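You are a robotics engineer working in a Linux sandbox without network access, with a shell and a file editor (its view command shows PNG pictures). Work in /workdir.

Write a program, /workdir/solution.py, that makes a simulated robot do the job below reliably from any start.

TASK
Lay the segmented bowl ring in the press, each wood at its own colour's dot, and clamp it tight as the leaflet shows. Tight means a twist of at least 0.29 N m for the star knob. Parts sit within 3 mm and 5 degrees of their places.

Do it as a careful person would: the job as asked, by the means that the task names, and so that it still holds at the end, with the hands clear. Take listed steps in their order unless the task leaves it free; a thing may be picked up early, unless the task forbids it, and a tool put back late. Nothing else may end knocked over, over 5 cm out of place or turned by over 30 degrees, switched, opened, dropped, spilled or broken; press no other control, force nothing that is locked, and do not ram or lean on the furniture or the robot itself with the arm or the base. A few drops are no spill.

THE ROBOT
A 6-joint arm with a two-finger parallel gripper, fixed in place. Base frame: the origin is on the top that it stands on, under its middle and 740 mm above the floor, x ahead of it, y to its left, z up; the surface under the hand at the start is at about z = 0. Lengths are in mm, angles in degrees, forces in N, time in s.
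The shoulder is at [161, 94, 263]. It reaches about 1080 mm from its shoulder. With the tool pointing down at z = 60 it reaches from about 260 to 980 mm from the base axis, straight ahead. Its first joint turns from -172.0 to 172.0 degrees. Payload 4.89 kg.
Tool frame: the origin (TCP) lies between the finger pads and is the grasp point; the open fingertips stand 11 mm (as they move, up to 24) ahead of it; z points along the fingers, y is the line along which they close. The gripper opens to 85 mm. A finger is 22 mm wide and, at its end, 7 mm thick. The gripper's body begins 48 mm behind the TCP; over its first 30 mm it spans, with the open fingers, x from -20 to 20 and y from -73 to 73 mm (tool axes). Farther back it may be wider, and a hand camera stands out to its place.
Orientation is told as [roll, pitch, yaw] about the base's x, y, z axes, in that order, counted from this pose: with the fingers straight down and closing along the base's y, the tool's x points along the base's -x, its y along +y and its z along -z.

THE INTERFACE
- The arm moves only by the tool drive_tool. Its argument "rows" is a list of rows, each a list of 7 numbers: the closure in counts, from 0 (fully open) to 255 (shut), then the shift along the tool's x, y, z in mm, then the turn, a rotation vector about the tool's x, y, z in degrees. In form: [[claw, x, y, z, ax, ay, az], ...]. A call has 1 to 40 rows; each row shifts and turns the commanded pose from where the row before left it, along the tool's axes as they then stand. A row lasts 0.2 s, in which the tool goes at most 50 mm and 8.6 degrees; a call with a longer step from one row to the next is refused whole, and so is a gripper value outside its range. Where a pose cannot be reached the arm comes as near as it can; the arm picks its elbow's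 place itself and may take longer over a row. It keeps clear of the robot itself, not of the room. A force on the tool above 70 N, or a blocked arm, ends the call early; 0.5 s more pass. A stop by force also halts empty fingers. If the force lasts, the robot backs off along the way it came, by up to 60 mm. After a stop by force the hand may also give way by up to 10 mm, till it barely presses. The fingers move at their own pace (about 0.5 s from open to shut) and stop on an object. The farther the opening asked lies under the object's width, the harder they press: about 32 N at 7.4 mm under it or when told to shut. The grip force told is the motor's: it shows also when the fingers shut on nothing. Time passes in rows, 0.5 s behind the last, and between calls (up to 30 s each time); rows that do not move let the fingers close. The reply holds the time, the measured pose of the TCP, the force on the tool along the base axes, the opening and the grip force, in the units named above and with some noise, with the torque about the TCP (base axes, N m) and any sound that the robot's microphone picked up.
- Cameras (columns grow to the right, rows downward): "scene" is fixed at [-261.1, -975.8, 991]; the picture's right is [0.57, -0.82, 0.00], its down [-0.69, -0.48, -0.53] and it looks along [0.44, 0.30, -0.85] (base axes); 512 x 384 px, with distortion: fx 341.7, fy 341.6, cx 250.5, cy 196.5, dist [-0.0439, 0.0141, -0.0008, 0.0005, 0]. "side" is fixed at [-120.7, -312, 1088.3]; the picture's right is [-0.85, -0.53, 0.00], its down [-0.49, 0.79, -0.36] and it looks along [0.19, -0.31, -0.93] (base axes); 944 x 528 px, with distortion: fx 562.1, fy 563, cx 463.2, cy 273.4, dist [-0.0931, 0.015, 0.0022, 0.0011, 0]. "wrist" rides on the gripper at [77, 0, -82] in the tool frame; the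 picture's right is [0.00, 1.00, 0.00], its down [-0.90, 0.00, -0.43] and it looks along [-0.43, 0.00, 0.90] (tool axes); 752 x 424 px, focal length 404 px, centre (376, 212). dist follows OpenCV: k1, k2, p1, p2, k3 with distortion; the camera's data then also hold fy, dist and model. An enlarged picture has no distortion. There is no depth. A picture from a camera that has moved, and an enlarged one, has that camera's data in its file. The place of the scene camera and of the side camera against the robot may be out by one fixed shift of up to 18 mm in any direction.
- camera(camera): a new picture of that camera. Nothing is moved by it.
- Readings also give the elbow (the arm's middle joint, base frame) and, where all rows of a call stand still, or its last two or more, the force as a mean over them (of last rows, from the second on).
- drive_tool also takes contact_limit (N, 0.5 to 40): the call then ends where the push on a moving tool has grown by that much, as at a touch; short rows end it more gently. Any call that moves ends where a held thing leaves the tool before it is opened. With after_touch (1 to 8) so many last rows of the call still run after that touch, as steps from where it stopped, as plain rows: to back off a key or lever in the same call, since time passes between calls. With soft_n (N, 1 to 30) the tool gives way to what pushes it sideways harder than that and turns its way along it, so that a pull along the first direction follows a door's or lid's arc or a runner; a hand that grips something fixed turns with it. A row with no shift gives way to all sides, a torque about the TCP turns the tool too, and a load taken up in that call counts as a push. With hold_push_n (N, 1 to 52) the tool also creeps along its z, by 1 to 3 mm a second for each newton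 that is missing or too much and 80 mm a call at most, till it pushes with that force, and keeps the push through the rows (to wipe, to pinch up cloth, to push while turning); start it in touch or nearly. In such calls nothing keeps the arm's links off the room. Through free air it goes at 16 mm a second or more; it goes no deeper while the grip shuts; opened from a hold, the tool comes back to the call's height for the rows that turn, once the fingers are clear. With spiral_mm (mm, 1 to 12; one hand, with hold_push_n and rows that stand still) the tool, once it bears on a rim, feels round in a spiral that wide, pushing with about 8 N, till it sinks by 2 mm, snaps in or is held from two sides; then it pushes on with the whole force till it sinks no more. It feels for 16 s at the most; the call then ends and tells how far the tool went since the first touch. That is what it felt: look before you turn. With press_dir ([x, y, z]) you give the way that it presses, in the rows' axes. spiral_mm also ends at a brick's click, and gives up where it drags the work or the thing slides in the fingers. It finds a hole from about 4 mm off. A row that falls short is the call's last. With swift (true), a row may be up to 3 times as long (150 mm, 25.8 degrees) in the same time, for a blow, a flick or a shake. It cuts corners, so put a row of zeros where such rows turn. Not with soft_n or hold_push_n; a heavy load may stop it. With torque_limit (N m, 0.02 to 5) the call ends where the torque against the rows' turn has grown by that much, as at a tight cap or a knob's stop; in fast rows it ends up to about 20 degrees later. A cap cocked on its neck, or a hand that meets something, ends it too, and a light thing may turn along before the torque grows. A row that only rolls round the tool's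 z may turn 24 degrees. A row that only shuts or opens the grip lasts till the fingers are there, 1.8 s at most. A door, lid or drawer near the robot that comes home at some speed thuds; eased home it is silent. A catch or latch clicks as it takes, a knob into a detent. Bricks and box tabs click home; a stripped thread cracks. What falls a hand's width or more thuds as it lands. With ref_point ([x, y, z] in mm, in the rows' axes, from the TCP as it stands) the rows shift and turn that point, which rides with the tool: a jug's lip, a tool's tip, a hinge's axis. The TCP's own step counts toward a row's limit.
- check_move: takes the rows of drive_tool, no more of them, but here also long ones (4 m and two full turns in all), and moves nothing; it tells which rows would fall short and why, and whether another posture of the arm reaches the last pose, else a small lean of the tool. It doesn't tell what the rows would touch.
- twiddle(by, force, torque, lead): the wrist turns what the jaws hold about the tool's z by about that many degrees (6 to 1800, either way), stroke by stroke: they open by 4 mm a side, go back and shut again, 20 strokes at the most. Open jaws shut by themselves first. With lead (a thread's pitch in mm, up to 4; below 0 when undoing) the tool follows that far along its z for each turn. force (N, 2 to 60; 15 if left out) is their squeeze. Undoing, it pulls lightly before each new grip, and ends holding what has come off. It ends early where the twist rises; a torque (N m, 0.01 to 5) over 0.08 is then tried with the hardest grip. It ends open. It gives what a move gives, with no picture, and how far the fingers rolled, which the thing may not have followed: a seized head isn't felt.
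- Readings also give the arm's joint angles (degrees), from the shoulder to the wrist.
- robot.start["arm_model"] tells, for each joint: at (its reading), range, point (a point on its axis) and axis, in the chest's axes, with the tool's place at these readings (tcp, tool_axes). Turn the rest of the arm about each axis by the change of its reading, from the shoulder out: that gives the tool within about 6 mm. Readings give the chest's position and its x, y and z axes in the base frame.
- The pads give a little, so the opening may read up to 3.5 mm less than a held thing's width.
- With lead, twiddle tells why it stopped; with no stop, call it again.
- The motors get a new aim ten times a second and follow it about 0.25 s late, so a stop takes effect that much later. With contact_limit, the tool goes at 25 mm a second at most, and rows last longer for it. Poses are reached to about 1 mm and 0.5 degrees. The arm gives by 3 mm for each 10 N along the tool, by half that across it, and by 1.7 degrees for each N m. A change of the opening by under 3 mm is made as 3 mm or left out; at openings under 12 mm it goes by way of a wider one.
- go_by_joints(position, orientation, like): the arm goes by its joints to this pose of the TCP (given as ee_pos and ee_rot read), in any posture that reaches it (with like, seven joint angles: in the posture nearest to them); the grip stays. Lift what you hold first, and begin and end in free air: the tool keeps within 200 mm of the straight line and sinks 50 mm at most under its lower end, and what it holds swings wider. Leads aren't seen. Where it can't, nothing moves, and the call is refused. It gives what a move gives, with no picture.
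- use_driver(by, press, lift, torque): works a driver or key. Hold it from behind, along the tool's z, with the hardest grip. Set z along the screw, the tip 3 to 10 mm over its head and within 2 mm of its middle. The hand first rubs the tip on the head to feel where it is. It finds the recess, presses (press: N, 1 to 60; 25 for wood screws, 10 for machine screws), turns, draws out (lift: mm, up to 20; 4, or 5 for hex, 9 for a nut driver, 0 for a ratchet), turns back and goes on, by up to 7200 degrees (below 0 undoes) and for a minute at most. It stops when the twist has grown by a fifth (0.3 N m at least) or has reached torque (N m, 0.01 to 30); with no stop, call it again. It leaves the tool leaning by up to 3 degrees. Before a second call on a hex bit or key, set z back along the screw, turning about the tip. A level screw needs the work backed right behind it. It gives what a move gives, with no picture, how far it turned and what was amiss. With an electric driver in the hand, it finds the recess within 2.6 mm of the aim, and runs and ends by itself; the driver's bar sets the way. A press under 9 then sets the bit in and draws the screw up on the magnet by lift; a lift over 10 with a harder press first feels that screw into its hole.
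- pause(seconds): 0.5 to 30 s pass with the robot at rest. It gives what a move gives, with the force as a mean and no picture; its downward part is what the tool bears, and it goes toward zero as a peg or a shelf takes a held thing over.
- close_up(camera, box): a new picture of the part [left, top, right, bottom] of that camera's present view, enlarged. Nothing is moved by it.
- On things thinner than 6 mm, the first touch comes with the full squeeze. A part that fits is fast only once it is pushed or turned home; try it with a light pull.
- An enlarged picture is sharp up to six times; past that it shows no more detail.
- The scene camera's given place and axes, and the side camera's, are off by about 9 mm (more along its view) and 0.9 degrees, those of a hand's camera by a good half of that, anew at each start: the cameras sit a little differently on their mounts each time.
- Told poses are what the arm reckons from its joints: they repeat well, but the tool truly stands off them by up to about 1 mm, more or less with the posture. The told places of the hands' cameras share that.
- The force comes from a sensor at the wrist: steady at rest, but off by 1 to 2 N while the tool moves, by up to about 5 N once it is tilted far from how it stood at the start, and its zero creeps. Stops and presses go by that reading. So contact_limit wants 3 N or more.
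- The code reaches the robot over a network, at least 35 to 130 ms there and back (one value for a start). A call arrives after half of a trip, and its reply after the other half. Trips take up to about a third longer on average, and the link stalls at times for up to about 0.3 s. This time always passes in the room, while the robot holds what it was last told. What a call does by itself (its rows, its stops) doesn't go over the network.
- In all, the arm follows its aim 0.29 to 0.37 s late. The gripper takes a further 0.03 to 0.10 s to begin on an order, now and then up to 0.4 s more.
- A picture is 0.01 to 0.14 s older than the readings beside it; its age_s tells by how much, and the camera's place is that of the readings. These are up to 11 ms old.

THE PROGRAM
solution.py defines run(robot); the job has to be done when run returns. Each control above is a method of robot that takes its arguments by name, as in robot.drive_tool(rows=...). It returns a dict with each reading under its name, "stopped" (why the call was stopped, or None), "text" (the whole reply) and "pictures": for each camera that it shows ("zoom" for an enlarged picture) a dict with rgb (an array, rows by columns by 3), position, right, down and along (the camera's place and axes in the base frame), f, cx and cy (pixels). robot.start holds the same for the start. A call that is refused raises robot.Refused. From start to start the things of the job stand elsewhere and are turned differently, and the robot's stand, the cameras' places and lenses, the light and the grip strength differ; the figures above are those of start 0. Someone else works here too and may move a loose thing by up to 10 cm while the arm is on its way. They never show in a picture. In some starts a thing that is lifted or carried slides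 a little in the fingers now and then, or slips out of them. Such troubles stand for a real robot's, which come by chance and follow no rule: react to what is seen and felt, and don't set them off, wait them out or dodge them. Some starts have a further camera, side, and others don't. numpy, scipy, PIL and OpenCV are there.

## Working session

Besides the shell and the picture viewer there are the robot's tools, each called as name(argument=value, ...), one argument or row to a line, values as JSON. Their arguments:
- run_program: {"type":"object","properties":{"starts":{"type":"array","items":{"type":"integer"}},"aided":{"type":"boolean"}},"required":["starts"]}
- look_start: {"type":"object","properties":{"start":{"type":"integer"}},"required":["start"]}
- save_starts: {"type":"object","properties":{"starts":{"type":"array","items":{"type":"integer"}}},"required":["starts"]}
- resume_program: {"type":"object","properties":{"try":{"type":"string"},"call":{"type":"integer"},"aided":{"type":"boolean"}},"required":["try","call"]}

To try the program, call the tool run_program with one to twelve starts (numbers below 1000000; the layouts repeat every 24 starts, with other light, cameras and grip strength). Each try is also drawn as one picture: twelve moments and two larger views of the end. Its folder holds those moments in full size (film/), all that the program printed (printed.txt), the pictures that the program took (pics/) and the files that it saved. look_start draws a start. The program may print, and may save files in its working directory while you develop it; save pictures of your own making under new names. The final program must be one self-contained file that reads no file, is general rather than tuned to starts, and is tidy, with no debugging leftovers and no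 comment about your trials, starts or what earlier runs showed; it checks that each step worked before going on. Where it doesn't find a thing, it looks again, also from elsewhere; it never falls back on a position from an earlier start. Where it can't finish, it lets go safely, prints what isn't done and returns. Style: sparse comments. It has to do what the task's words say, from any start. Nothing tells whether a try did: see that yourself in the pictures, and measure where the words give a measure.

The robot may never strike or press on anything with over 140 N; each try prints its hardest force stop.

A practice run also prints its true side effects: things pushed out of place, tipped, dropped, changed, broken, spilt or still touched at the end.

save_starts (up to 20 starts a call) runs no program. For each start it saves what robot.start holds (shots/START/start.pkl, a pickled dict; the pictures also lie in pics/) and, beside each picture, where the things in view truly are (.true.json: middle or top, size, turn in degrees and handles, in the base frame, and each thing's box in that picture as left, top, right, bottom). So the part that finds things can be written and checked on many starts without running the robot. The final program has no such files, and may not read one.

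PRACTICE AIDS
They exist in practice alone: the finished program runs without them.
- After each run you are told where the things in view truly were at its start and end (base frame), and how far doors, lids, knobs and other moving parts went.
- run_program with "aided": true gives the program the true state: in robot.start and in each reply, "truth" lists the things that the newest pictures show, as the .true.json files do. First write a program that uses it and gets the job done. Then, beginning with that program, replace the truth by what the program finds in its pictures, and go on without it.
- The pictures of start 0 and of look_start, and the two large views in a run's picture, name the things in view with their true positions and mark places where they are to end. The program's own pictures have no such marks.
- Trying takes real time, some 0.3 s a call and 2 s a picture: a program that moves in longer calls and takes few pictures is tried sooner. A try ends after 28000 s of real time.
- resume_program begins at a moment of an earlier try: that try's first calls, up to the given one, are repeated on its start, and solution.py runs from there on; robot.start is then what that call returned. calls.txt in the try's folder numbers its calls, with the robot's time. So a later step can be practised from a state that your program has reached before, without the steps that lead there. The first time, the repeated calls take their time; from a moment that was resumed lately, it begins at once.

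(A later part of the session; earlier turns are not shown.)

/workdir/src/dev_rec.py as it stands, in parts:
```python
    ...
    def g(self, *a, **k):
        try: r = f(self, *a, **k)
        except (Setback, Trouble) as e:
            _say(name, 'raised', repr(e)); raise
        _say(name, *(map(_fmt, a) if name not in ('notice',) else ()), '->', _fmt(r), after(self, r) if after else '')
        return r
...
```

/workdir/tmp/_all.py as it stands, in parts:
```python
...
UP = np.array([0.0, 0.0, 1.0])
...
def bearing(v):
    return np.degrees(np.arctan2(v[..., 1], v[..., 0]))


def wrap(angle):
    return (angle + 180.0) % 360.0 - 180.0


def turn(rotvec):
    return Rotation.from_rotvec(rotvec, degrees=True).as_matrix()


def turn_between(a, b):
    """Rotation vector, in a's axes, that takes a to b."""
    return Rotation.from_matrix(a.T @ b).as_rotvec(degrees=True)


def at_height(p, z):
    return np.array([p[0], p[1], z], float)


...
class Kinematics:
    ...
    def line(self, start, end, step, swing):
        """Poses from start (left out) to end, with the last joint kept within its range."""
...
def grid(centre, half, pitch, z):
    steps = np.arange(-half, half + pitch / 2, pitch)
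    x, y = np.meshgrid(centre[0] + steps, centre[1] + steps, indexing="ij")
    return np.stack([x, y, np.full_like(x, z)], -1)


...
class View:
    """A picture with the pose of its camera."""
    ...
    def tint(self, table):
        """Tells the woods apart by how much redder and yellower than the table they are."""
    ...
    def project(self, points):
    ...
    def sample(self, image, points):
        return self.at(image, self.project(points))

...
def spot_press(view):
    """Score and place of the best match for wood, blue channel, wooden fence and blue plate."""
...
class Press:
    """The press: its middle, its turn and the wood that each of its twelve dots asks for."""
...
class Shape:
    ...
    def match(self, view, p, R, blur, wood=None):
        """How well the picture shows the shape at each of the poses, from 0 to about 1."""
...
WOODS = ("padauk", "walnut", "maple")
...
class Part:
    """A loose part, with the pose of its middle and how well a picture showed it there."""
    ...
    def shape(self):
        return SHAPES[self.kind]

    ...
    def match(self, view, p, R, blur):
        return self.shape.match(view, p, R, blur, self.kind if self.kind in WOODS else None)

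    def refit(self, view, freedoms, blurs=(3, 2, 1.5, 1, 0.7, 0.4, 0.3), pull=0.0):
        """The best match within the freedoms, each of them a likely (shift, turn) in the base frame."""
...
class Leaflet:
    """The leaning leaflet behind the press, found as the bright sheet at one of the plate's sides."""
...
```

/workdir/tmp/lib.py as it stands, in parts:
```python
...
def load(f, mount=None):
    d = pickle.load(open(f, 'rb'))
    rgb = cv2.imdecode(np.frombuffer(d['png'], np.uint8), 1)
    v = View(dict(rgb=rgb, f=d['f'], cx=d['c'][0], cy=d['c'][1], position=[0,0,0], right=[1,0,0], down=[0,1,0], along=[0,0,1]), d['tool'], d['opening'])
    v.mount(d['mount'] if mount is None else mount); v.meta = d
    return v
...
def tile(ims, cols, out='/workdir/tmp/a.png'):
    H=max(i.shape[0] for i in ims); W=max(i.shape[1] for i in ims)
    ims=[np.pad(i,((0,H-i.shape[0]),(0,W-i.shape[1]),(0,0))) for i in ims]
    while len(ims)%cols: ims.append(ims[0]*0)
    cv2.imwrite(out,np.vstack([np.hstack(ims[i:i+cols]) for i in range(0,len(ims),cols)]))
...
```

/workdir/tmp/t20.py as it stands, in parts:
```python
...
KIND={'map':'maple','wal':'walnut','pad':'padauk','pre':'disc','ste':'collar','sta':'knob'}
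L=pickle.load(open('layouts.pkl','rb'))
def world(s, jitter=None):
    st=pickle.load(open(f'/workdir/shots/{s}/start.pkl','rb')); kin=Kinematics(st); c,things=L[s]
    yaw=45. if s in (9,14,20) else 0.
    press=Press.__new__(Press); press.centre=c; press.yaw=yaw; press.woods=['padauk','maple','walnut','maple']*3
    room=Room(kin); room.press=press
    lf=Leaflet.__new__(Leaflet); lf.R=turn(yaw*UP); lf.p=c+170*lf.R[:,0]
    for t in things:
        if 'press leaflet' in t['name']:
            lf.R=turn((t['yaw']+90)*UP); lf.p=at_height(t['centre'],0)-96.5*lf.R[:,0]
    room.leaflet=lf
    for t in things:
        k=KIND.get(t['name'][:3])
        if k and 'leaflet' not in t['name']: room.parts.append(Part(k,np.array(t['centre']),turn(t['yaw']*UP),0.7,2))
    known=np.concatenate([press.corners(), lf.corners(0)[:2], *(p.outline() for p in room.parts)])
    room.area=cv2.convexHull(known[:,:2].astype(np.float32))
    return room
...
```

View /workdir/tmp/a.png

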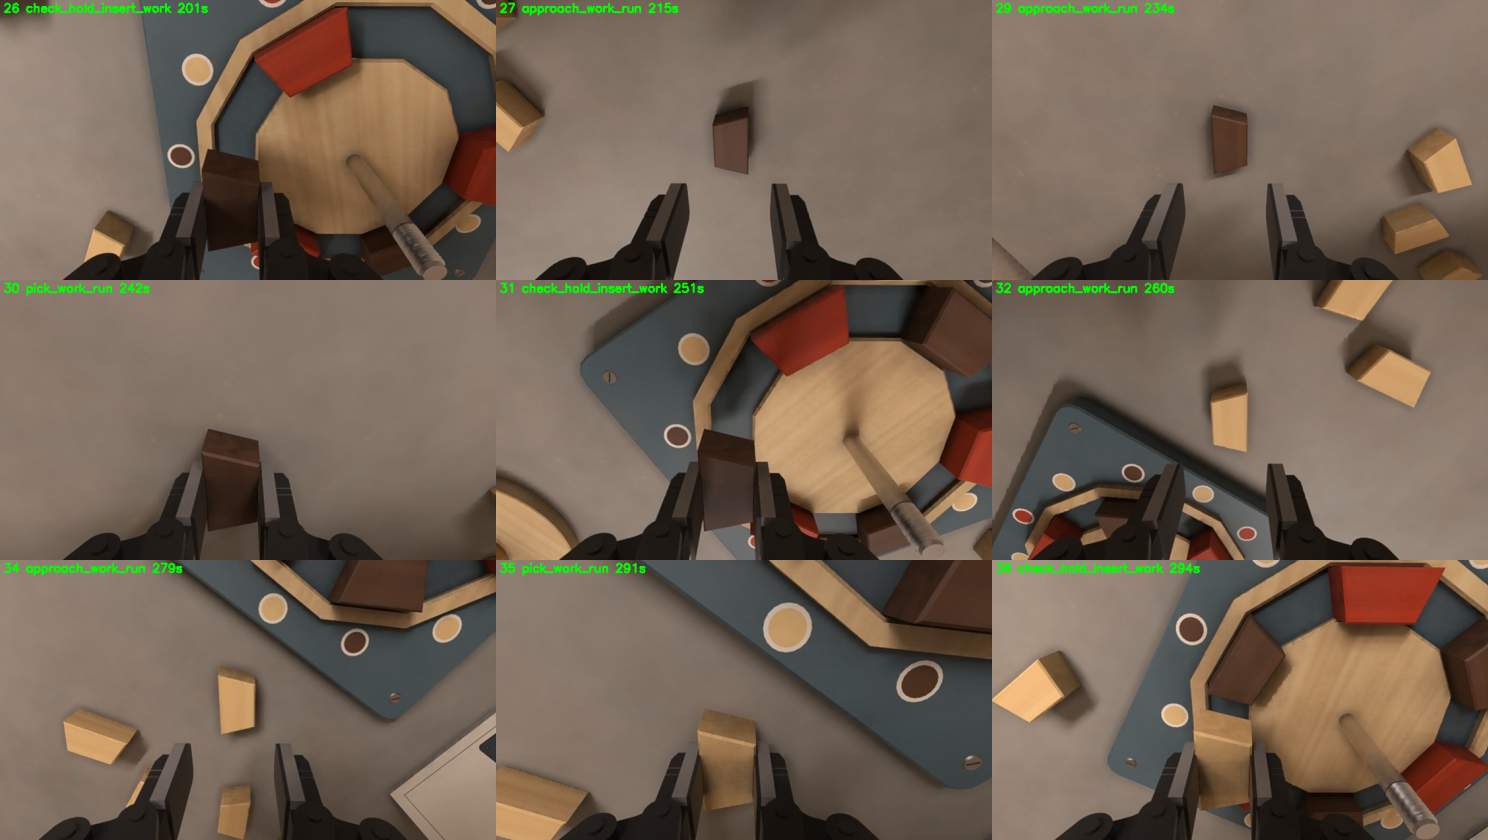

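```bash
cd /workdir/tmp; cat > t22.py <<'E'
from lib import *
KIND={'map':'maple','wal':'walnut','pad':'padauk','pre':'disc','ste':'collar','sta':'knob'}
def true_held(v):
    p,R=v.tool; ts=[t for t in v.meta['truth'] or [] if t['name'][:3] in KIND and 'leaflet' not in t['name']]
    if not ts: return None
    t=min(ts,key=lambda t:np.linalg.norm(np.array(t['centre'])-p-20*R[:,2])); return t,(np.array(t['centre'])-p)@R
if __name__=='__main__':
  for d in sys.argv[1:]:
    ref=None; out=[]
    for f in sorted(glob.glob(f'/workdir/runs/{d}/v_*.pkl')):
        tag=pickle.load(open(f,'rb'))['tag']
        if not tag.startswith(('pick','check')): continue
        v=load(f); t,q=true_held(v)
        if tag.startswith('pick'): ref=q
        else:
            e=q-ref
            out.append(f"{f[-7:-4]}{t['name'][0]}({e[0]:.1f},{e[2]:.1f},t{t['tilt']})" if np.abs(e).max()>1.2 or t['tilt']>1 else '.')
    print(d,' '.join(out))
E
python t22.py 016_start32 016_start36; sed -n '349,354p;609,612p' ../runs/016_start32/calls.txt; ls ../runs/016_start32/film | head -20; sed -n '488,502p' /tmp/l.txt | cut -c1-200; grep -E 'STOP.*(held|70 N)' /tmp/l.txt | cut -c1-150
```

```text
016_start32 . . . . . . . . . . 044m(-0.3,0.1,t3) . . . . . 056m(0.7,0.3,t3) . . . . . . . . . 076m(0.3,-0.0,t3) . . . . . . . . 107p(-0.3,0.2,t3) . 111p(0.2,0.1,t2) . 115p(-0.0,-0.4,t3) . 119p(0.3,-0.2,t3) . 123p(-0.4,-0.3,t3) . 127p(-0.3,-0.7,t3) . 131p(-0.2,-0.2,t3) . 138p(-0.2,-0.4,t3) . 142p(-0.0,0.3,t3) . 146p(-0.2,0.1,t3)
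016_start36 . . . . . . . . . . . . . . .
349 660.1 s drive_tool
350 665.6 s drive_tool
351 666.8 s drive_tool
352 666.9 s check_move
353 668.6 s drive_tool
354 668.9 s check_move
609 1168.6 s drive_tool
610 1168.7 s camera
611 1170.2 s drive_tool
612 1170.3 s check_move
00_0s.png
01_79s.png
02_118s.png
03_185s.png
04_265s.png
05_421s.png
06_612s.png
07_909s.png
08_1063s.png
09_1311s.png
10_1540s.png
11_1889s.png
[598 1152s] seat [ 300.  -562.5   49.5] -> True at [ 298.  -562.6   49.5]
[600 1155s] insert -> None 
[603 1158s] look 101 approach_work_run
[603 1158s] notice -> [disc[ 343.5 -186.6   16. ] y0 s0.68] 
[603 1158s] approach disc -> Hold(disc[ 343.5 -186.6   16. ] y0 s0.68 tcp[ 343.5 -186.6   36.7] lean0 w46/62 direct=True) true-est [ 0.5 -0.4  0. ] yaw -172 tilt 0
[608 1166s] feel [ 343.5 -186.6   36.7] -> None at [ 343.  -187.3   36. ] F[ 0.3 -0.5 -0.2]
[610 1169s] look 102 pick_work_run
[610 1169s]    fit pick 0.33 shift [ 0.2 -0.  -0. ] turn [0. 0. 0.] true-est [ 0.3  0.6 -0. ] yaw -172 tilt 0
[611 1170s] STOP stopped in row 2: the held thing left the tool; the commanded pose is now the measured one [342.9, -186.5, 72.5] 0.0
[611 1170s] pick raised Setback('the part slipped out')
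[614 1172s] look 103 look_at_search_approach
[614 1172s] notice -> [disc[ 342.9 -185.4   16. ] y0 s0.75] 
[614 1172s] search disc -> None 
[617 1182s] look 104 approach_work_run
[617 1182s] notice -> [disc[ 343.1 -185.5   16. ] y0 s0.67] 
[182 308s] STOP stopped in row 3: it sank and bears again, or is held from two sides; the commanded pose is now the measured one [235.3, -524.8, 52.5]
[184 315s] STOP stopped in row 3: it sank and bears again, or is held from two sides; the commanded pose is now the measured one [236.9, -525.6, 49.9]
[230 428s] STOP stopped in row 3: it sank and bears again, or is held from two sides; the commanded pose is now the measured one [364.2, -454.4, 50.5]
[235 438s] STOP stopped in row 3: it sank and bears again, or is held from two sides; the commanded pose is now the measured one [364.9, -455.4, 50.5]
[256 477s] STOP stopped in row 3: it sank and bears again, or is held from two sides; the commanded pose is now the measured one [361.5, -452.3, 49.5]
[258 484s] STOP stopped in row 3: it sank and bears again, or is held from two sides; the commanded pose is now the measured one [362.0, -452.2, 49.4]
[313 606s] STOP stopped in row 3: it sank and bears again, or is held from two sides; the commanded pose is now the measured one [362.4, -454.6, 51.1]
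[321 620s] STOP stopped in row 3: it sank and bears again, or is held from two sides; the commanded pose is now the measured one [364.4, -454.0, 51.1]
[342 652s] STOP stopped in row 3: it sank and bears again, or is held from two sides; the commanded pose is now the measured one [362.5, -454.5, 50.2]
[350 666s] STOP stopped in row 3: it sank and bears again, or is held from two sides; the commanded pose is now the measured one [364.0, -454.0, 50.2]
[367 696s] STOP stopped in row 3: it sank and bears again, or is held from two sides; the commanded pose is now the measured one [361.6, -526.9, 49.9]
[369 702s] STOP stopped in row 3: it sank and bears again, or is held from two sides; the commanded pose is now the measured one [363.0, -526.6, 49.4]
[375 714s] STOP stopped in row 3: it sank and bears again, or is held from two sides; the commanded pose is now the measured one [361.4, -526.8, 50.0]
[395 746s] STOP stopped in row 3: it sank and bears again, or is held from two sides; the commanded pose is now the measured one [361.9, -526.0, 50.0]
[420 799s] STOP stopped in row 3: it sank and bears again, or is held from two sides; the commanded pose is now the measured one [362.1, -526.5, 50.3]
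[426 811s] STOP stopped in row 3: it sank and bears again, or is held from two sides; the commanded pose is now the measured one [363.6, -525.5, 49.9]
[447 842s] STOP stopped in row 3: it sank and bears again, or is held from two sides; the commanded pose is now the measured one [363.0, -528.4, 50.9]
[453 855s] STOP stopped in row 3: it sank and bears again, or is held from two sides; the commanded pose is now the measured one [362.3, -527.3, 50.4]
[489 909s] STOP stopped in row 3: it sank and bears again, or is held from two sides; the commanded pose is now the measured one [236.9, -452.6, 49.2]
[509 948s] STOP stopped in row 3: it sank and bears again, or is held from two sides; the commanded pose is now the measured one [297.5, -417.4, 49.6]
[532 1014s] STOP stopped in row 3: it sank and bears again, or is held from two sides; the commanded pose is now the measured one [363.4, -453.1, 49.4
[598 1152s] STOP stopped in row 3: it sank and bears again, or is held from two sides; the commanded pose is now the measured one [298.0, -562.6, 49.5
[611 1170s] STOP stopped in row 2: the held thing left the tool; the commanded pose is now the measured one [342.9, -186.5, 72.5] 0.0
[633 1210s] STOP stopped in row 3: it sank and bears again, or is held from two sides; the commanded pose is now the measured one [299.5, -489.7, 99.2
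[638 1226s] STOP stopped in row 3: it sank and bears again, or is held from two sides; the commanded pose is now the measured one [300.0, -489.5, 95.3
[665 1300s] STOP stopped in row 3: it sank and bears again, or is held from two sides; the commanded pose is now the measured one [299.9, -489.8, 94.7
[667 1306s] STOP stopped in row 3: it sank and bears again, or is held from two sides; the commanded pose is now the measured one [299.7, -489.7, 94.9
[696 1386s] STOP stopped in row 3: it sank and bears again, or is held from two sides; the commanded pose is now the measured one [299.6, -489.3, 94.8
[698 1393s] STOP stopped in row 3: it sank and bears again, or is held from two sides; the commanded pose is now the measured one [299.8, -489.3, 94.6
[720 1445s] STOP stopped in row 3: it sank and bears again, or is held from two sides; the commanded pose is now the measured one [299.8, -489.6, 94.9
[725 1461s] STOP stopped in row 3: it sank and bears again, or is held from two sides; the commanded pose is now the measured one [299.2, -489.7, 94.4
[727 1467s] STOP stopped in row 3: it sank and bears again, or is held from two sides; the commanded pose is now the measured one [299.6, -489.9, 94.2
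[748 1504s] STOP stopped in row 3: it sank and bears again, or is held from two sides; the commanded pose is now the measured one [300.3, -489.1, 94.6
[750 1510s] STOP stopped in row 3: it sank and bears again, or is held from two sides; the commanded pose is now the measured one [300.2, -489.0, 94.7
[758 1529s] STOP stopped in row 3: it sank and bears again, or is held from two sides; the commanded pose is now the measured one [300.2, -489.1, 94.5
[760 1535s] STOP stopped in row 3: it sank and bears again, or is held from two sides; the commanded pose is now the measured one [300.2, -489.1, 94.4
[780 1567s] STOP stopped in row 3: it sank and bears again, or is held from two sides; the commanded pose is now the measured one [300.2, -489.5, 94.6
[782 1574s] STOP stopped in row 3: it sank and bears again, or is held from two sides; the commanded pose is now the measured one [300.1, -489.2, 94.5
[788 1590s] STOP stopped in row 3: it sank and bears again, or is held from two sides; the commanded pose is now the measured one [300.3, -489.3, 94.6
[790 1596s] STOP stopped in row 3: it sank and bears again, or is held from two sides; the commanded pose is now the measured one [299.9, -489.1, 94.7
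[811 1633s] STOP stopped in row 3: it sank and bears again, or is held from two sides; the commanded pose is now the measured one [300.0, -489.2, 94.2
[813 1639s] STOP stopped in row 3: it sank and bears again, or is held from two sides; the commanded pose is now the measured one [300.4, -489.4, 94.1
[818 1655s] STOP stopped in row 3: it sank and bears again, or is held from two sides; the commanded pose is now the measured one [300.4, -489.4, 94.0
[820 1661s] STOP stopped in row 3: it sank and bears again, or is held from two sides; the commanded pose is now the measured one [300.1, -489.3, 94.2
[836 1682s] STOP stopped in row 2: the held thing left the tool; the commanded pose is now the measured one [299.6, -730.3, 72.5] 11.6
[854 1715s] STOP stopped in row 3: it sank and bears again, or is held from two sides; the commanded pose is now the measured one [299.6, -488.8, 95.4
[856 1721s] STOP stopped in row 3: it sank and bears again, or is held from two sides; the commanded pose is now the measured one [299.8, -488.9, 95.2
[861 1738s] STOP stopped in row 3: it sank and bears again, or is held from two sides; the commanded pose is now the measured one [299.6, -488.8, 95.3
[863 1745s] STOP stopped in row 3: it sank and bears again, or is held from two sides; the commanded pose is now the measured one [299.6, -488.8, 95.2
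[883 1780s] STOP stopped in row 3: it sank and bears again, or is held from two sides; the commanded pose is now the measured one [299.6, -488.6, 94.0
[885 1786s] STOP stopped in row 3: it sank and bears again, or is held from two sides; the commanded pose is now the measured one [299.6, -488.6, 93.9
[890 1804s] STOP stopped in row 3: it sank and bears again, or is held from two sides; the commanded pose is now the measured one [300.0, -489.0, 94.1
[892 1810s] STOP stopped in row 3: it sank and bears again, or is held from two sides; the commanded pose is now the measured one [300.3, -489.2, 94.0
[912 1849s] STOP stopped in row 3: it sank and bears again, or is held from two sides; the commanded pose is now the measured one [299.6, -488.6, 95.2
[914 1855s] STOP stopped in row 3: it sank and bears again, or is held from two sides; the commanded pose is now the measured one [299.8, -488.7, 95.0
[920 1871s] STOP stopped in row 3: it sank and bears again, or is held from two sides; the commanded pose is now the measured one [299.8, -488.8, 95.7
[922 1878s] STOP stopped in row 3: it sank and bears again, or is held from two sides; the commanded pose is now the measured one [299.5, -488.8, 95.3
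```

View /workdir/runs/016_start32/film.png

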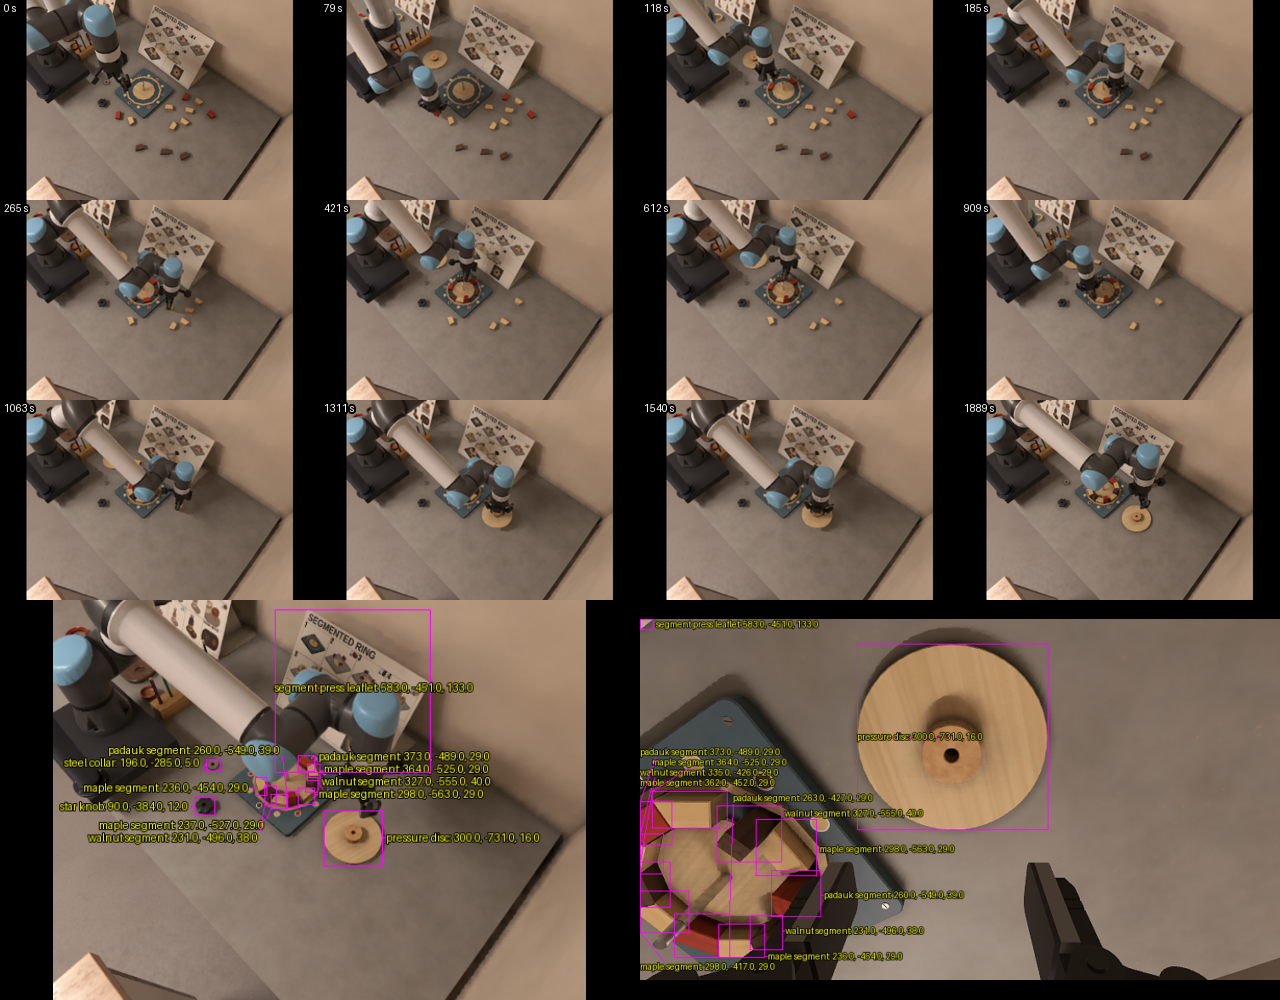

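```bash
cd /workdir/tmp; cat > t23.py <<'E'
from t22 import *
for n in (60,61,63,64):
    v=load(f'/workdir/runs/016_start32/v_{n:03d}.pkl'); print(n,v.meta['tag'],v.tool[0],[(t['name'][0],t['centre'],t['tilt']) for t in v.meta['truth'] if t['centre'][2]>12 and 'segment'==t['name'][-7:]])
rows=[]
for d in ('016_start32','016_start36'):
  for f in sorted(glob.glob(f'/workdir/runs/{d}/v_*.pkl'))[:64]:
    tag=pickle.load(open(f,'rb'))['tag']
    if not tag.startswith(('pick','check')): continue
    v=load(f); t,q=true_held(v); kind=KIND[t['name'][:3]]
    if t['tilt']>1: continue
    v.tint(v.meta['table']); x,y,z=v.tool[1].T
    if z[2]>-.99: continue
    c=np.array(t['centre']); c=c-y*((c-v.tool[0])@y); yaw=bearing(y)+180*round(wrap(t['yaw']-bearing(y))/180) if kind in WOODS else t['yaw']+30
    part=Part(kind,c,turn(yaw*UP)); Part.match=lambda self,view,p,R,blur: self.shape.match(view,p,R,blur)
    a=part.refit(v,[(.3*x,0*y),(.3*z,0*y)],(.7,.4,.3),pull=.02)
    b=part.refit(v,[(3*x,0*y),(4*z,0*y),(0*y,5*y)],pull=.01)
    e=(b.p-c)@v.tool[1]; rows.append(f"{tag[0]}{kind[0]} {a.score:.2f}/{b.score:.2f} ({e[0]:4.1f},{e[2]:4.1f},{(turn_between(part.R,b.R)@part.R.T@y):4.1f})")
for i in range(0,len(rows),4): print(' | '.join(rows[i:i+4]))
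E
python t23.py
```

```text
60 check_hold_insert_work [ 362.5 -454.7   84.3] [('w', [336.0, -553.0, 29.0], 0), ('p', [263.0, -427.0, 29.0], 0), ('m', [237.0, -526.0, 29.0], 0), ('w', [334.0, -425.0, 29.0], 1), ('p', [373.0, -493.0, 29.0], 0), ('w', [227.0, -487.0, 29.0], 0), ('m', [363.0, -454.0, 64.0], 1), ('p', [262.0, -548.0, 40.0], 87)]
61 approach_work_run [ 307.9 -776.   101.4] [('w', [336.0, -553.0, 29.0], 0), ('p', [263.0, -427.0, 29.0], 0), ('m', [237.0, -526.0, 29.0], 0), ('w', [334.0, -425.0, 29.0], 1), ('p', [373.0, -493.0, 29.0], 0), ('w', [227.0, -487.0, 29.0], 0), ('p', [262.0, -548.0, 40.0], 87)]
63 check_hold_insert_work [ 362.5 -526.7   84.1] [('w', [336.0, -553.0, 29.0], 0), ('p', [263.0, -427.0, 29.0], 0), ('m', [237.0, -526.0, 29.0], 0), ('w', [334.0, -425.0, 29.0], 1), ('m', [363.0, -526.0, 64.0], 1), ('p', [373.0, -493.0, 29.0], 0), ('w', [227.0, -487.0, 29.0], 0), ('p', [262.0, -548.0, 40.0], 87)]
64 check_hold_insert_work [ 363.  -526.1   85.4] [('w', [335.0, -554.0, 29.0], 0), ('p', [263.0, -427.0, 29.0], 0), ('m', [237.0, -526.0, 29.0], 0), ('w', [334.0, -425.0, 29.0], 1), ('m', [364.0, -525.0, 65.0], 1), ('p', [373.0, -488.0, 29.0], 0), ('w', [227.0, -487.0, 29.0], 0), ('p', [262.0, -548.0, 40.0], 87)]
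pp 0.67/0.66 (-0.1,-0.9,-3.3) | cp 0.68/0.69 (-0.2,-1.2, 0.1) | pp 0.67/0.69 ( 0.2,-0.8,-0.2) | cp 0.68/0.69 (-0.0,-1.4, 0.2)
pp 0.67/0.69 ( 0.0,-1.0,-0.1) | cp 0.68/0.69 ( 0.3,-0.8, 0.1) | pw 0.65/0.68 ( 0.7,-1.3, 0.3) | cw 0.63/0.66 ( 0.9,-1.7, 0.5)
pw 0.63/0.68 ( 1.1,-1.5, 0.3) | cw 0.64/0.65 ( 0.6,-0.7, 0.4) | pw 0.68/0.69 (-0.5,-1.1,-0.3) | pw 0.65/0.68 ( 0.9,-1.4, 0.3)
cw 0.64/0.64 (-0.1,-0.5, 0.1) | pm 0.56/0.58 (-0.1,-1.2,-0.5) | pm 0.59/0.62 (-0.1,-1.7,-0.6) | cm 0.62/0.65 ( 0.4,-2.1, 0.0)
cm 0.61/0.65 ( 1.1,-1.2, 0.4) | pm 0.62/0.64 ( 0.6,-1.7, 0.1) | cm 0.64/0.66 ( 0.3,-1.3,-0.2) | pm 0.62/0.64 ( 0.3,-1.5,-0.1)
cm 0.64/0.67 ( 0.6,-1.2, 0.1) | pm 0.61/0.63 (-0.2,-1.8,-0.4) | cm 0.61/0.64 ( 0.6,-1.0,-0.1) | cm 0.59/0.64 ( 0.8,-1.3,-0.3)
pm 0.60/0.64 ( 0.6,-1.3,-0.5) | cm 0.63/0.66 ( 0.6,-1.7,-0.2) | cm 0.64/0.67 ( 0.3,-1.8,-0.3) | pm 0.59/0.63 ( 0.5,-1.1,-0.5)
cm 0.66/0.67 (-0.1,-0.6,-0.0) | pm 0.60/0.64 ( 0.3,-1.7,-0.4) | cm 0.60/0.65 ( 0.8,-1.0,-0.9) | cm 0.59/0.65 ( 0.9,-1.2,-0.7)
pm 0.57/0.61 ( 0.4,-1.8,-0.7) | cm 0.57/0.63 ( 0.8,-1.5,-0.6) | cm 0.60/0.64 ( 0.4,-1.8, 0.1) | pp 0.69/0.69 ( 0.1,-0.3,-0.2)
cp 0.68/0.69 (-0.6, 0.6,-0.3) | pp 0.65/0.65 (-0.2,-0.4, 0.0) | cp 0.63/0.63 (-0.7, 0.1, 0.2) | pp 0.68/0.68 (-0.3, 0.0,-0.3)
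cp 0.64/0.66 (-0.4, 0.6,-0.7) | pw 0.65/0.66 ( 0.6,-0.9, 0.9) | cw 0.62/0.62 ( 0.0,-0.1, 0.3) | pw 0.63/0.65 (-0.0, 0.4,-1.1)
cw 0.61/0.62 ( 0.1,-0.7,-0.2) | pw 0.64/0.65 (-0.7, 0.4, 0.2) | cw 0.58/0.60 ( 0.3,-1.3, 3.8) | pm 0.59/0.61 (-0.6, 0.5,-1.1)
cm 0.59/0.60 (-0.0,-0.1,-0.6) | pm 0.58/0.59 (-1.4, 0.6,-1.3) | cm 0.58/0.59 ( 0.5,-0.7,-0.3) | pm 0.63/0.64 ( 0.4,-0.7,-0.2)
cm 0.64/0.66 ( 0.5,-0.3,-0.5) | pm 0.56/0.56 (-0.8, 0.9, 0.3) | cm 0.62/0.63 ( 0.3,-0.9, 0.0) | pm 0.53/0.55 (-0.6, 0.3,-0.8)
cm 0.56/0.59 (-0.8, 0.1,-2.1) | pm 0.60/0.61 (-0.5, 0.3,-0.6) | cm 0.61/0.61 (-0.7,-0.1,-0.1) | pd 0.64/0.66 (-0.1,-0.5, 0.3)
cd 0.63/0.64 ( 0.7,-0.7,-0.2) | pc 0.66/0.57 (-6.2, 4.1, 8.2) | cc 0.63/0.55 (-6.7, 4.9, 7.0) | pk 0.72/0.75 ( 0.0,-1.0,-1.1)
ck 0.68/0.69 ( 0.6,-0.3, 0.2)
```

```bash
cd /workdir/tmp; cat > t24.py <<'E'
from t22 import *
d=sys.argv[1]; seen=set()
for f in sorted(glob.glob(f'/workdir/runs/{d}/v_*.pkl')):
    m=pickle.load(open(f,'rb'))
    for t in m['truth'] or []:
        if t['name'][:3] not in KIND or 'leaflet' in t['name']: continue
        c=np.array(t['centre'])
        if np.linalg.norm(c-m['tool'][0])<32: continue
        key=(t['name'][0],*(c/8).round())
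        if all(k[0]!=key[0] or np.abs(np.array(k[1:])-key[1:]).max()>1 for k in seen) or (t['tilt']>5 and key not in seen):
            if int(f[-7:-4])>9 and (t['tilt']>5 or c[2] not in (29,)): print(f[-7:-4],m['call'],t['name'],t['centre'],t['yaw'],t['tilt'])
            seen.add(key)
E
python t24.py 016_start32; grep -n -E '^\[(22[0-9]|2[0-1][0-9]|19[0-9]) ' /tmp/l.txt | grep -v -E 'notice|STOP|look' | cut -c1-150 | head -24
```

```text
018 77 padauk segment [420.0, -671.0, 11.0] -11.0 0
037 188 padauk segment [261.0, -548.0, 40.0] -134.0 87
038 202 maple segment [80.0, -491.0, 11.0] -180.0 0
045 244 maple segment [420.0, -310.0, 11.0] 30.0 0
065 384 maple segment [360.0, -690.0, 11.0] -30.0 0
083 494 walnut segment [231.0, -484.0, 40.0] 167.0 77
086 514 walnut segment [231.0, -488.0, 40.0] 169.0 75
101 603 walnut segment [332.0, -552.0, 40.0] -70.0 70
107 635 walnut segment [331.0, -552.0, 40.0] -69.0 74
108 649 padauk segment [260.0, -548.0, 40.0] -135.0 90
108 649 pressure disc [299.0, -731.0, 16.0] 163.0 0
128 799 walnut segment [231.0, -492.0, 38.0] -180.0 90
131 815 padauk segment [261.0, -549.0, 40.0] -132.0 89
138 858 padauk segment [260.0, -549.0, 40.0] -131.0 90
140:[192 341s] feel [ 237.4 -527.4   44.6] -> touch at [ 237.1 -527.2   50. ] F[ 0.5 -0.3  1.1]
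141:[193 358s] wiggle 12 3 -> None at [ 236.4 -525.8   49.6]
142:[193 358s] seat [ 237.3 -527.2   47.6] -> False at [ 236.4 -525.8   49.6]
143:[194 359s] insert raised Setback("the part doesn't go in")
144:[197 364s] feel [  79.8 -491.3   23.9] 4.0 -> touch at [  79.6 -491.6   31.7] F[ 0.  -0.8  1.5]
145:[199 367s] set_down -> None 
148:[202 368s] approach maple -> Hold(maple[  78.9 -491.2   11. ] y-180 s0.60 tcp[  78.9 -491.2   31.8] lean0 w24/40 direct=True) true-est [1.1 0.2 0.
149:[204 372s] feel [  78.9 -491.2   31.8] -> None at [  79.  -491.3   31.4] F[ 0.  -0.4  0.4]
151:[206 374s]    fit pick 0.42 shift [-0.3 -0.   0. ] turn [0. 0. 0.] true-est [0.  0.6 0. ] yaw -1 tilt 0
152:[207 375s] pick Hold(maple[  78.9 -491.2   11. ] y-180 s0.60 tcp[  78.9 -491.2   31.8] lean0 w24/40 direct=True) -> None width 24.0
154:[210 377s]    fit check_hold 0.44 shift [ 0.1 -0.  -0.3] turn [0. 0. 0.] true-est [-0.4  0.6  0. ] yaw 0 tilt 1
155:[210 377s]    fit check_hold 0.50 shift [ 0.7  0.  -0.7] turn [ 0.  -3.6  0. ] true-est [-0.1  0.1 -0.4] yaw 0 tilt 1
156:[212 381s] feel [ 236.7 -525.9   46.6] -> touch at [ 236.5 -526.1   49.5] F[-0.2 -0.2  1.3]
157:[212 381s] seat [ 236.7 -526.    49.6] -> True at [ 236.5 -526.1   49.5]
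158:[214 384s] insert -> None 
161:[217 386s] approach maple -> Hold(maple[ 379.1 -753.5   11. ] y29 s0.60 tcp[ 379.1 -753.5   31.8] lean0 w24/40 direct=True) true-est [0.9 0.5 0. ]
162:[219 394s] feel [ 379.1 -753.5   31.8] -> None at [ 378.9 -754.    30.9] F[-0.1  0.3  0. ]
164:[221 395s]    fit pick 0.37 shift [0. 0. 0.] turn [0. 0. 0.] true-est [0.3 0.6 0. ] yaw 0 tilt 1
165:[222 396s] pick Hold(maple[ 379.1 -753.5   11. ] y29 s0.60 tcp[ 379.1 -753.5   31.8] lean0 w24/40 direct=True) -> None width 24.0
167:[225 400s]    fit check_hold 0.39 shift [-0. -0. -0.] turn [0. 0. 0.] true-est [0.1 0.3 0.4] yaw 0 tilt 1
168:[225 400s]    fit check_hold 0.47 shift [ 1.1 -0.  -1.3] turn [ 0.  -3.1  0. ] true-est [ 0.7 -0.7 -0.9] yaw 0 tilt 1
169:[227 402s] feel [ 363.9 -455.8   44.7] -> touch at [ 364.  -456.    70.4] F[ 0.5 -0.6  0.7]
170:[228 421s] wiggle 12 3 -> None at [ 362.8 -453.5   49.6]
171:[229 422s] feel [ 362.8 -453.5   44.7] -> touch at [ 362.5 -453.4   49.9] F[ 0.6 -1.7  1.7]
```

```bash
cd /workdir/tmp; cat > t25.py <<'E'
from lib import *
import json
L=pickle.load(open('layouts.pkl','rb')); W={}; ims=[]
for s in range(24):
    st=pickle.load(open(f'/workdir/shots/{s}/start.pkl','rb')); views=[]
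    for name in ('scene','side'):
        if name not in st['pictures']: continue
        v=View(st['pictures'][name]); T=json.load(open(glob.glob(f'/workdir/shots/{s}/pics/*{name}.true.json')[0]))
        T=T if isinstance(T,list) else T.get('things',T)
        T=[t for t in T if 'leaflet' not in t['name'] and t['name'][:3] in ('map','wal','pad','ste','sta') and min(t['box'][:2])>2 and t['box'][2]<v.rgb.shape[1]-2 and t['box'][3]<v.rgb.shape[0]-2]
        if len(T)<6: continue
        P=np.array([t['centre'] for t in T]); B=np.array([t['box'] for t in T]); c=(B[:,:2]+B[:,2:])/2-.5; p0,R0=v.p,v.R
        def f(x):
            v.p=p0+x[:3]; v.R=R0@turn(x[3:]); return np.r_[(v.project(P)-c).ravel(),x[:3]/10,x[3:]/.9]
        f(least_squares(f,np.zeros(6),loss='soft_l1').x); views.append(v)
    sc,c=max((spot_press(v) for v in views),key=lambda g:g[0])
    press=Press.__new__(Press); press.centre=c; press.yaw=45. if s in (9,14,20) else 0.
    lf=Leaflet(views,press); tr=[t for t in L[s][1] if 'press leaflet' in t['name']]
    rel=(lf.p-c)@turn(press.yaw*UP)
    print(s,round(sc,2),c[:2],'leaf',round(lf.score,2),rel[:2].round(),round(bearing(lf.R[:,0]),1),[(at_height(t['centre'],0)-lf.p-96.5*lf.R[:,0])[:2].round() for t in tr])
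    W[s]=(c,press.yaw,lf.p,lf.R)
    pts=grid(0*UP,750,5,0)@turn(press.yaw*UP).T+c; im=views[0].sample(views[0].rgb,pts)[::-1,::-1,::-1].astype(np.uint8).copy()
    for a in (-600,-400,400,500,600):
        cv2.line(im,(150-a//5,0),(150-a//5,8),(0,255,0)); cv2.line(im,(0,150-a//5),(8,150-a//5),(0,255,0))
    cv2.putText(im,str(s),(12,24),0,.5,(0,255,0)); ims.append(im[:250,50:])
pickle.dump(W,open('worlds.pkl','wb')); tile(ims,6)
E
python t25.py
```

```text
0 0.26 [ 250. -539.] leaf 0.44 [203. -91.] -1.1 []
1 0.25 [ 298. -440.] leaf 0.45 [198.   1.] -0.0 []
2 0.27 [ 250. -590.] leaf 0.46 [195.   1.] -0.2 []Traceback (most recent call last):
  File "/workdir/tmp/t25.py", line 10, in <module>
    T=[t for t in T if 'leaflet' not in t['name'] and t['name'][:3] in ('map','wal','pad','ste','sta') and min(t['box'][:2])>2 and t['box'][2]<v.rgb.shape[1]-2 and t['box'][3]<v.rgb.shape[0]-2]
                                                                                                               ~^^^^^^^
KeyError: 'box'
```

View /workdir/tmp/a.png

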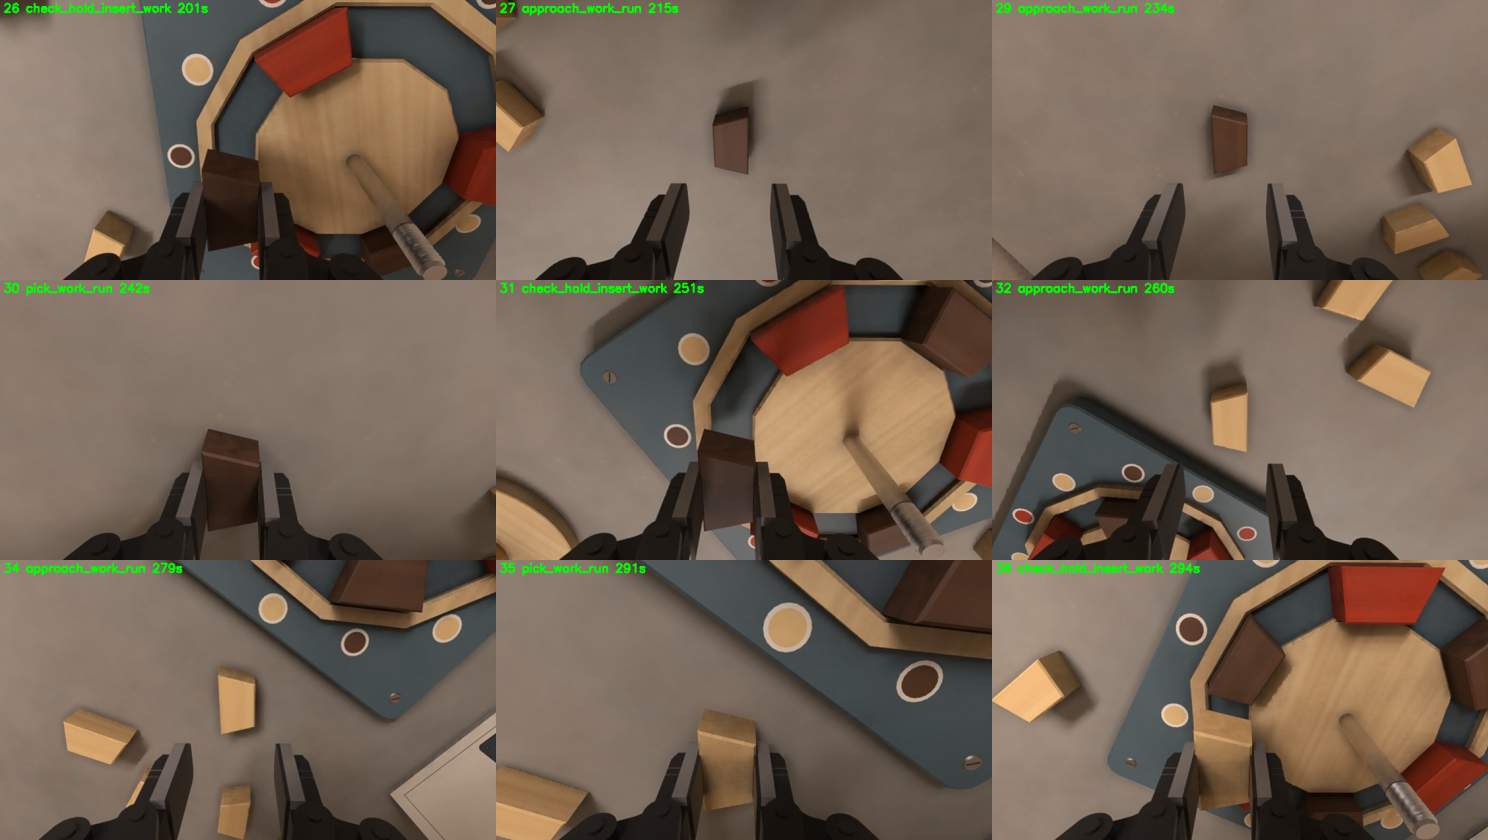

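```bash
cd /workdir/tmp; sed -i "s/if 'leaflet' not in t\['name'\] and t\['name'\]\[:3\] in/if 'box' in t and 'leaflet' not in t['name'] and t['name'][:3] in/" t25.py; python t25.py
```

```text
0 0.26 [ 250. -539.] leaf 0.44 [203. -91.] -1.1 []
1 0.25 [ 298. -440.] leaf 0.45 [198.   1.] -0.0 []
2 0.27 [ 250. -590.] leaf 0.46 [195.   1.] -0.2 []
3 0.28 [ 298. -539.] leaf 0.47 [198.  42.] 0.9 []
4 0.25 [ 298. -539.] leaf 0.44 [198.   2.] -0.2 []
5 0.25 [ 301. -488.] leaf 0.43 [200.   6.] 0.2 []
6 0.25 [ 301. -491.] leaf 0.49 [179. -91.] -7.3 []
7 0.25 [ 250. -539.] leaf 0.42 [175.  41.] 0.4 []
8 0.27 [ 298. -491.] leaf 0.46 [189.  39.] -0.9 [array([-0.,  2.])]
9 0.26 [ 628. -206.] leaf 0.49 [197.   1.] 44.5 []
10 0.25 [ 298. -443.] leaf 0.46 [191.  -2.] 2.6 [array([-1.,  1.])]
11 0.27 [ 247. -539.] leaf 0.4 [197. 109.] -0.6 [array([-0., -2.])]
12 0.25 [ 298. -437.] leaf 0.42 [193. -20.] -0.3 []
13 0.24 [ 298. -440.] leaf 0.49 [ 166. -101.] -4.6 [array([-1.,  0.])]
14 0.25 [ 592. -239.] leaf 0.44 [188.  93.] 49.7 []
15 0.27 [ 304. -539.] leaf 0.5 [179. -67.] 5.0 []
16 0.26 [ 247. -593.] leaf 0.4 [207.   6.] 0.1 []
17 0.26 [ 298. -443.] leaf 0.5 [163. -91.] 3.0 [array([1., 1.])]
18 0.26 [ 301. -491.] leaf 0.45 [186. -42.] 0.5 [array([0., 3.])]
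19 0.26 [ 250. -590.] leaf 0.42 [203.  41.] -0.6 []
20 0.26 [ 664. -242.] leaf 0.49 [208. -20.] 45.6 []
21 0.26 [ 298. -539.] leaf 0.48 [155. -91.] -2.2 [array([2., 1.])]
22 0.26 [ 250. -590.] leaf 0.49 [186. -23.] 4.3 []
23 0.26 [ 250. -539.] leaf 0.42 [173.  91.] 2.2 [array([-2.,  1.])]
```

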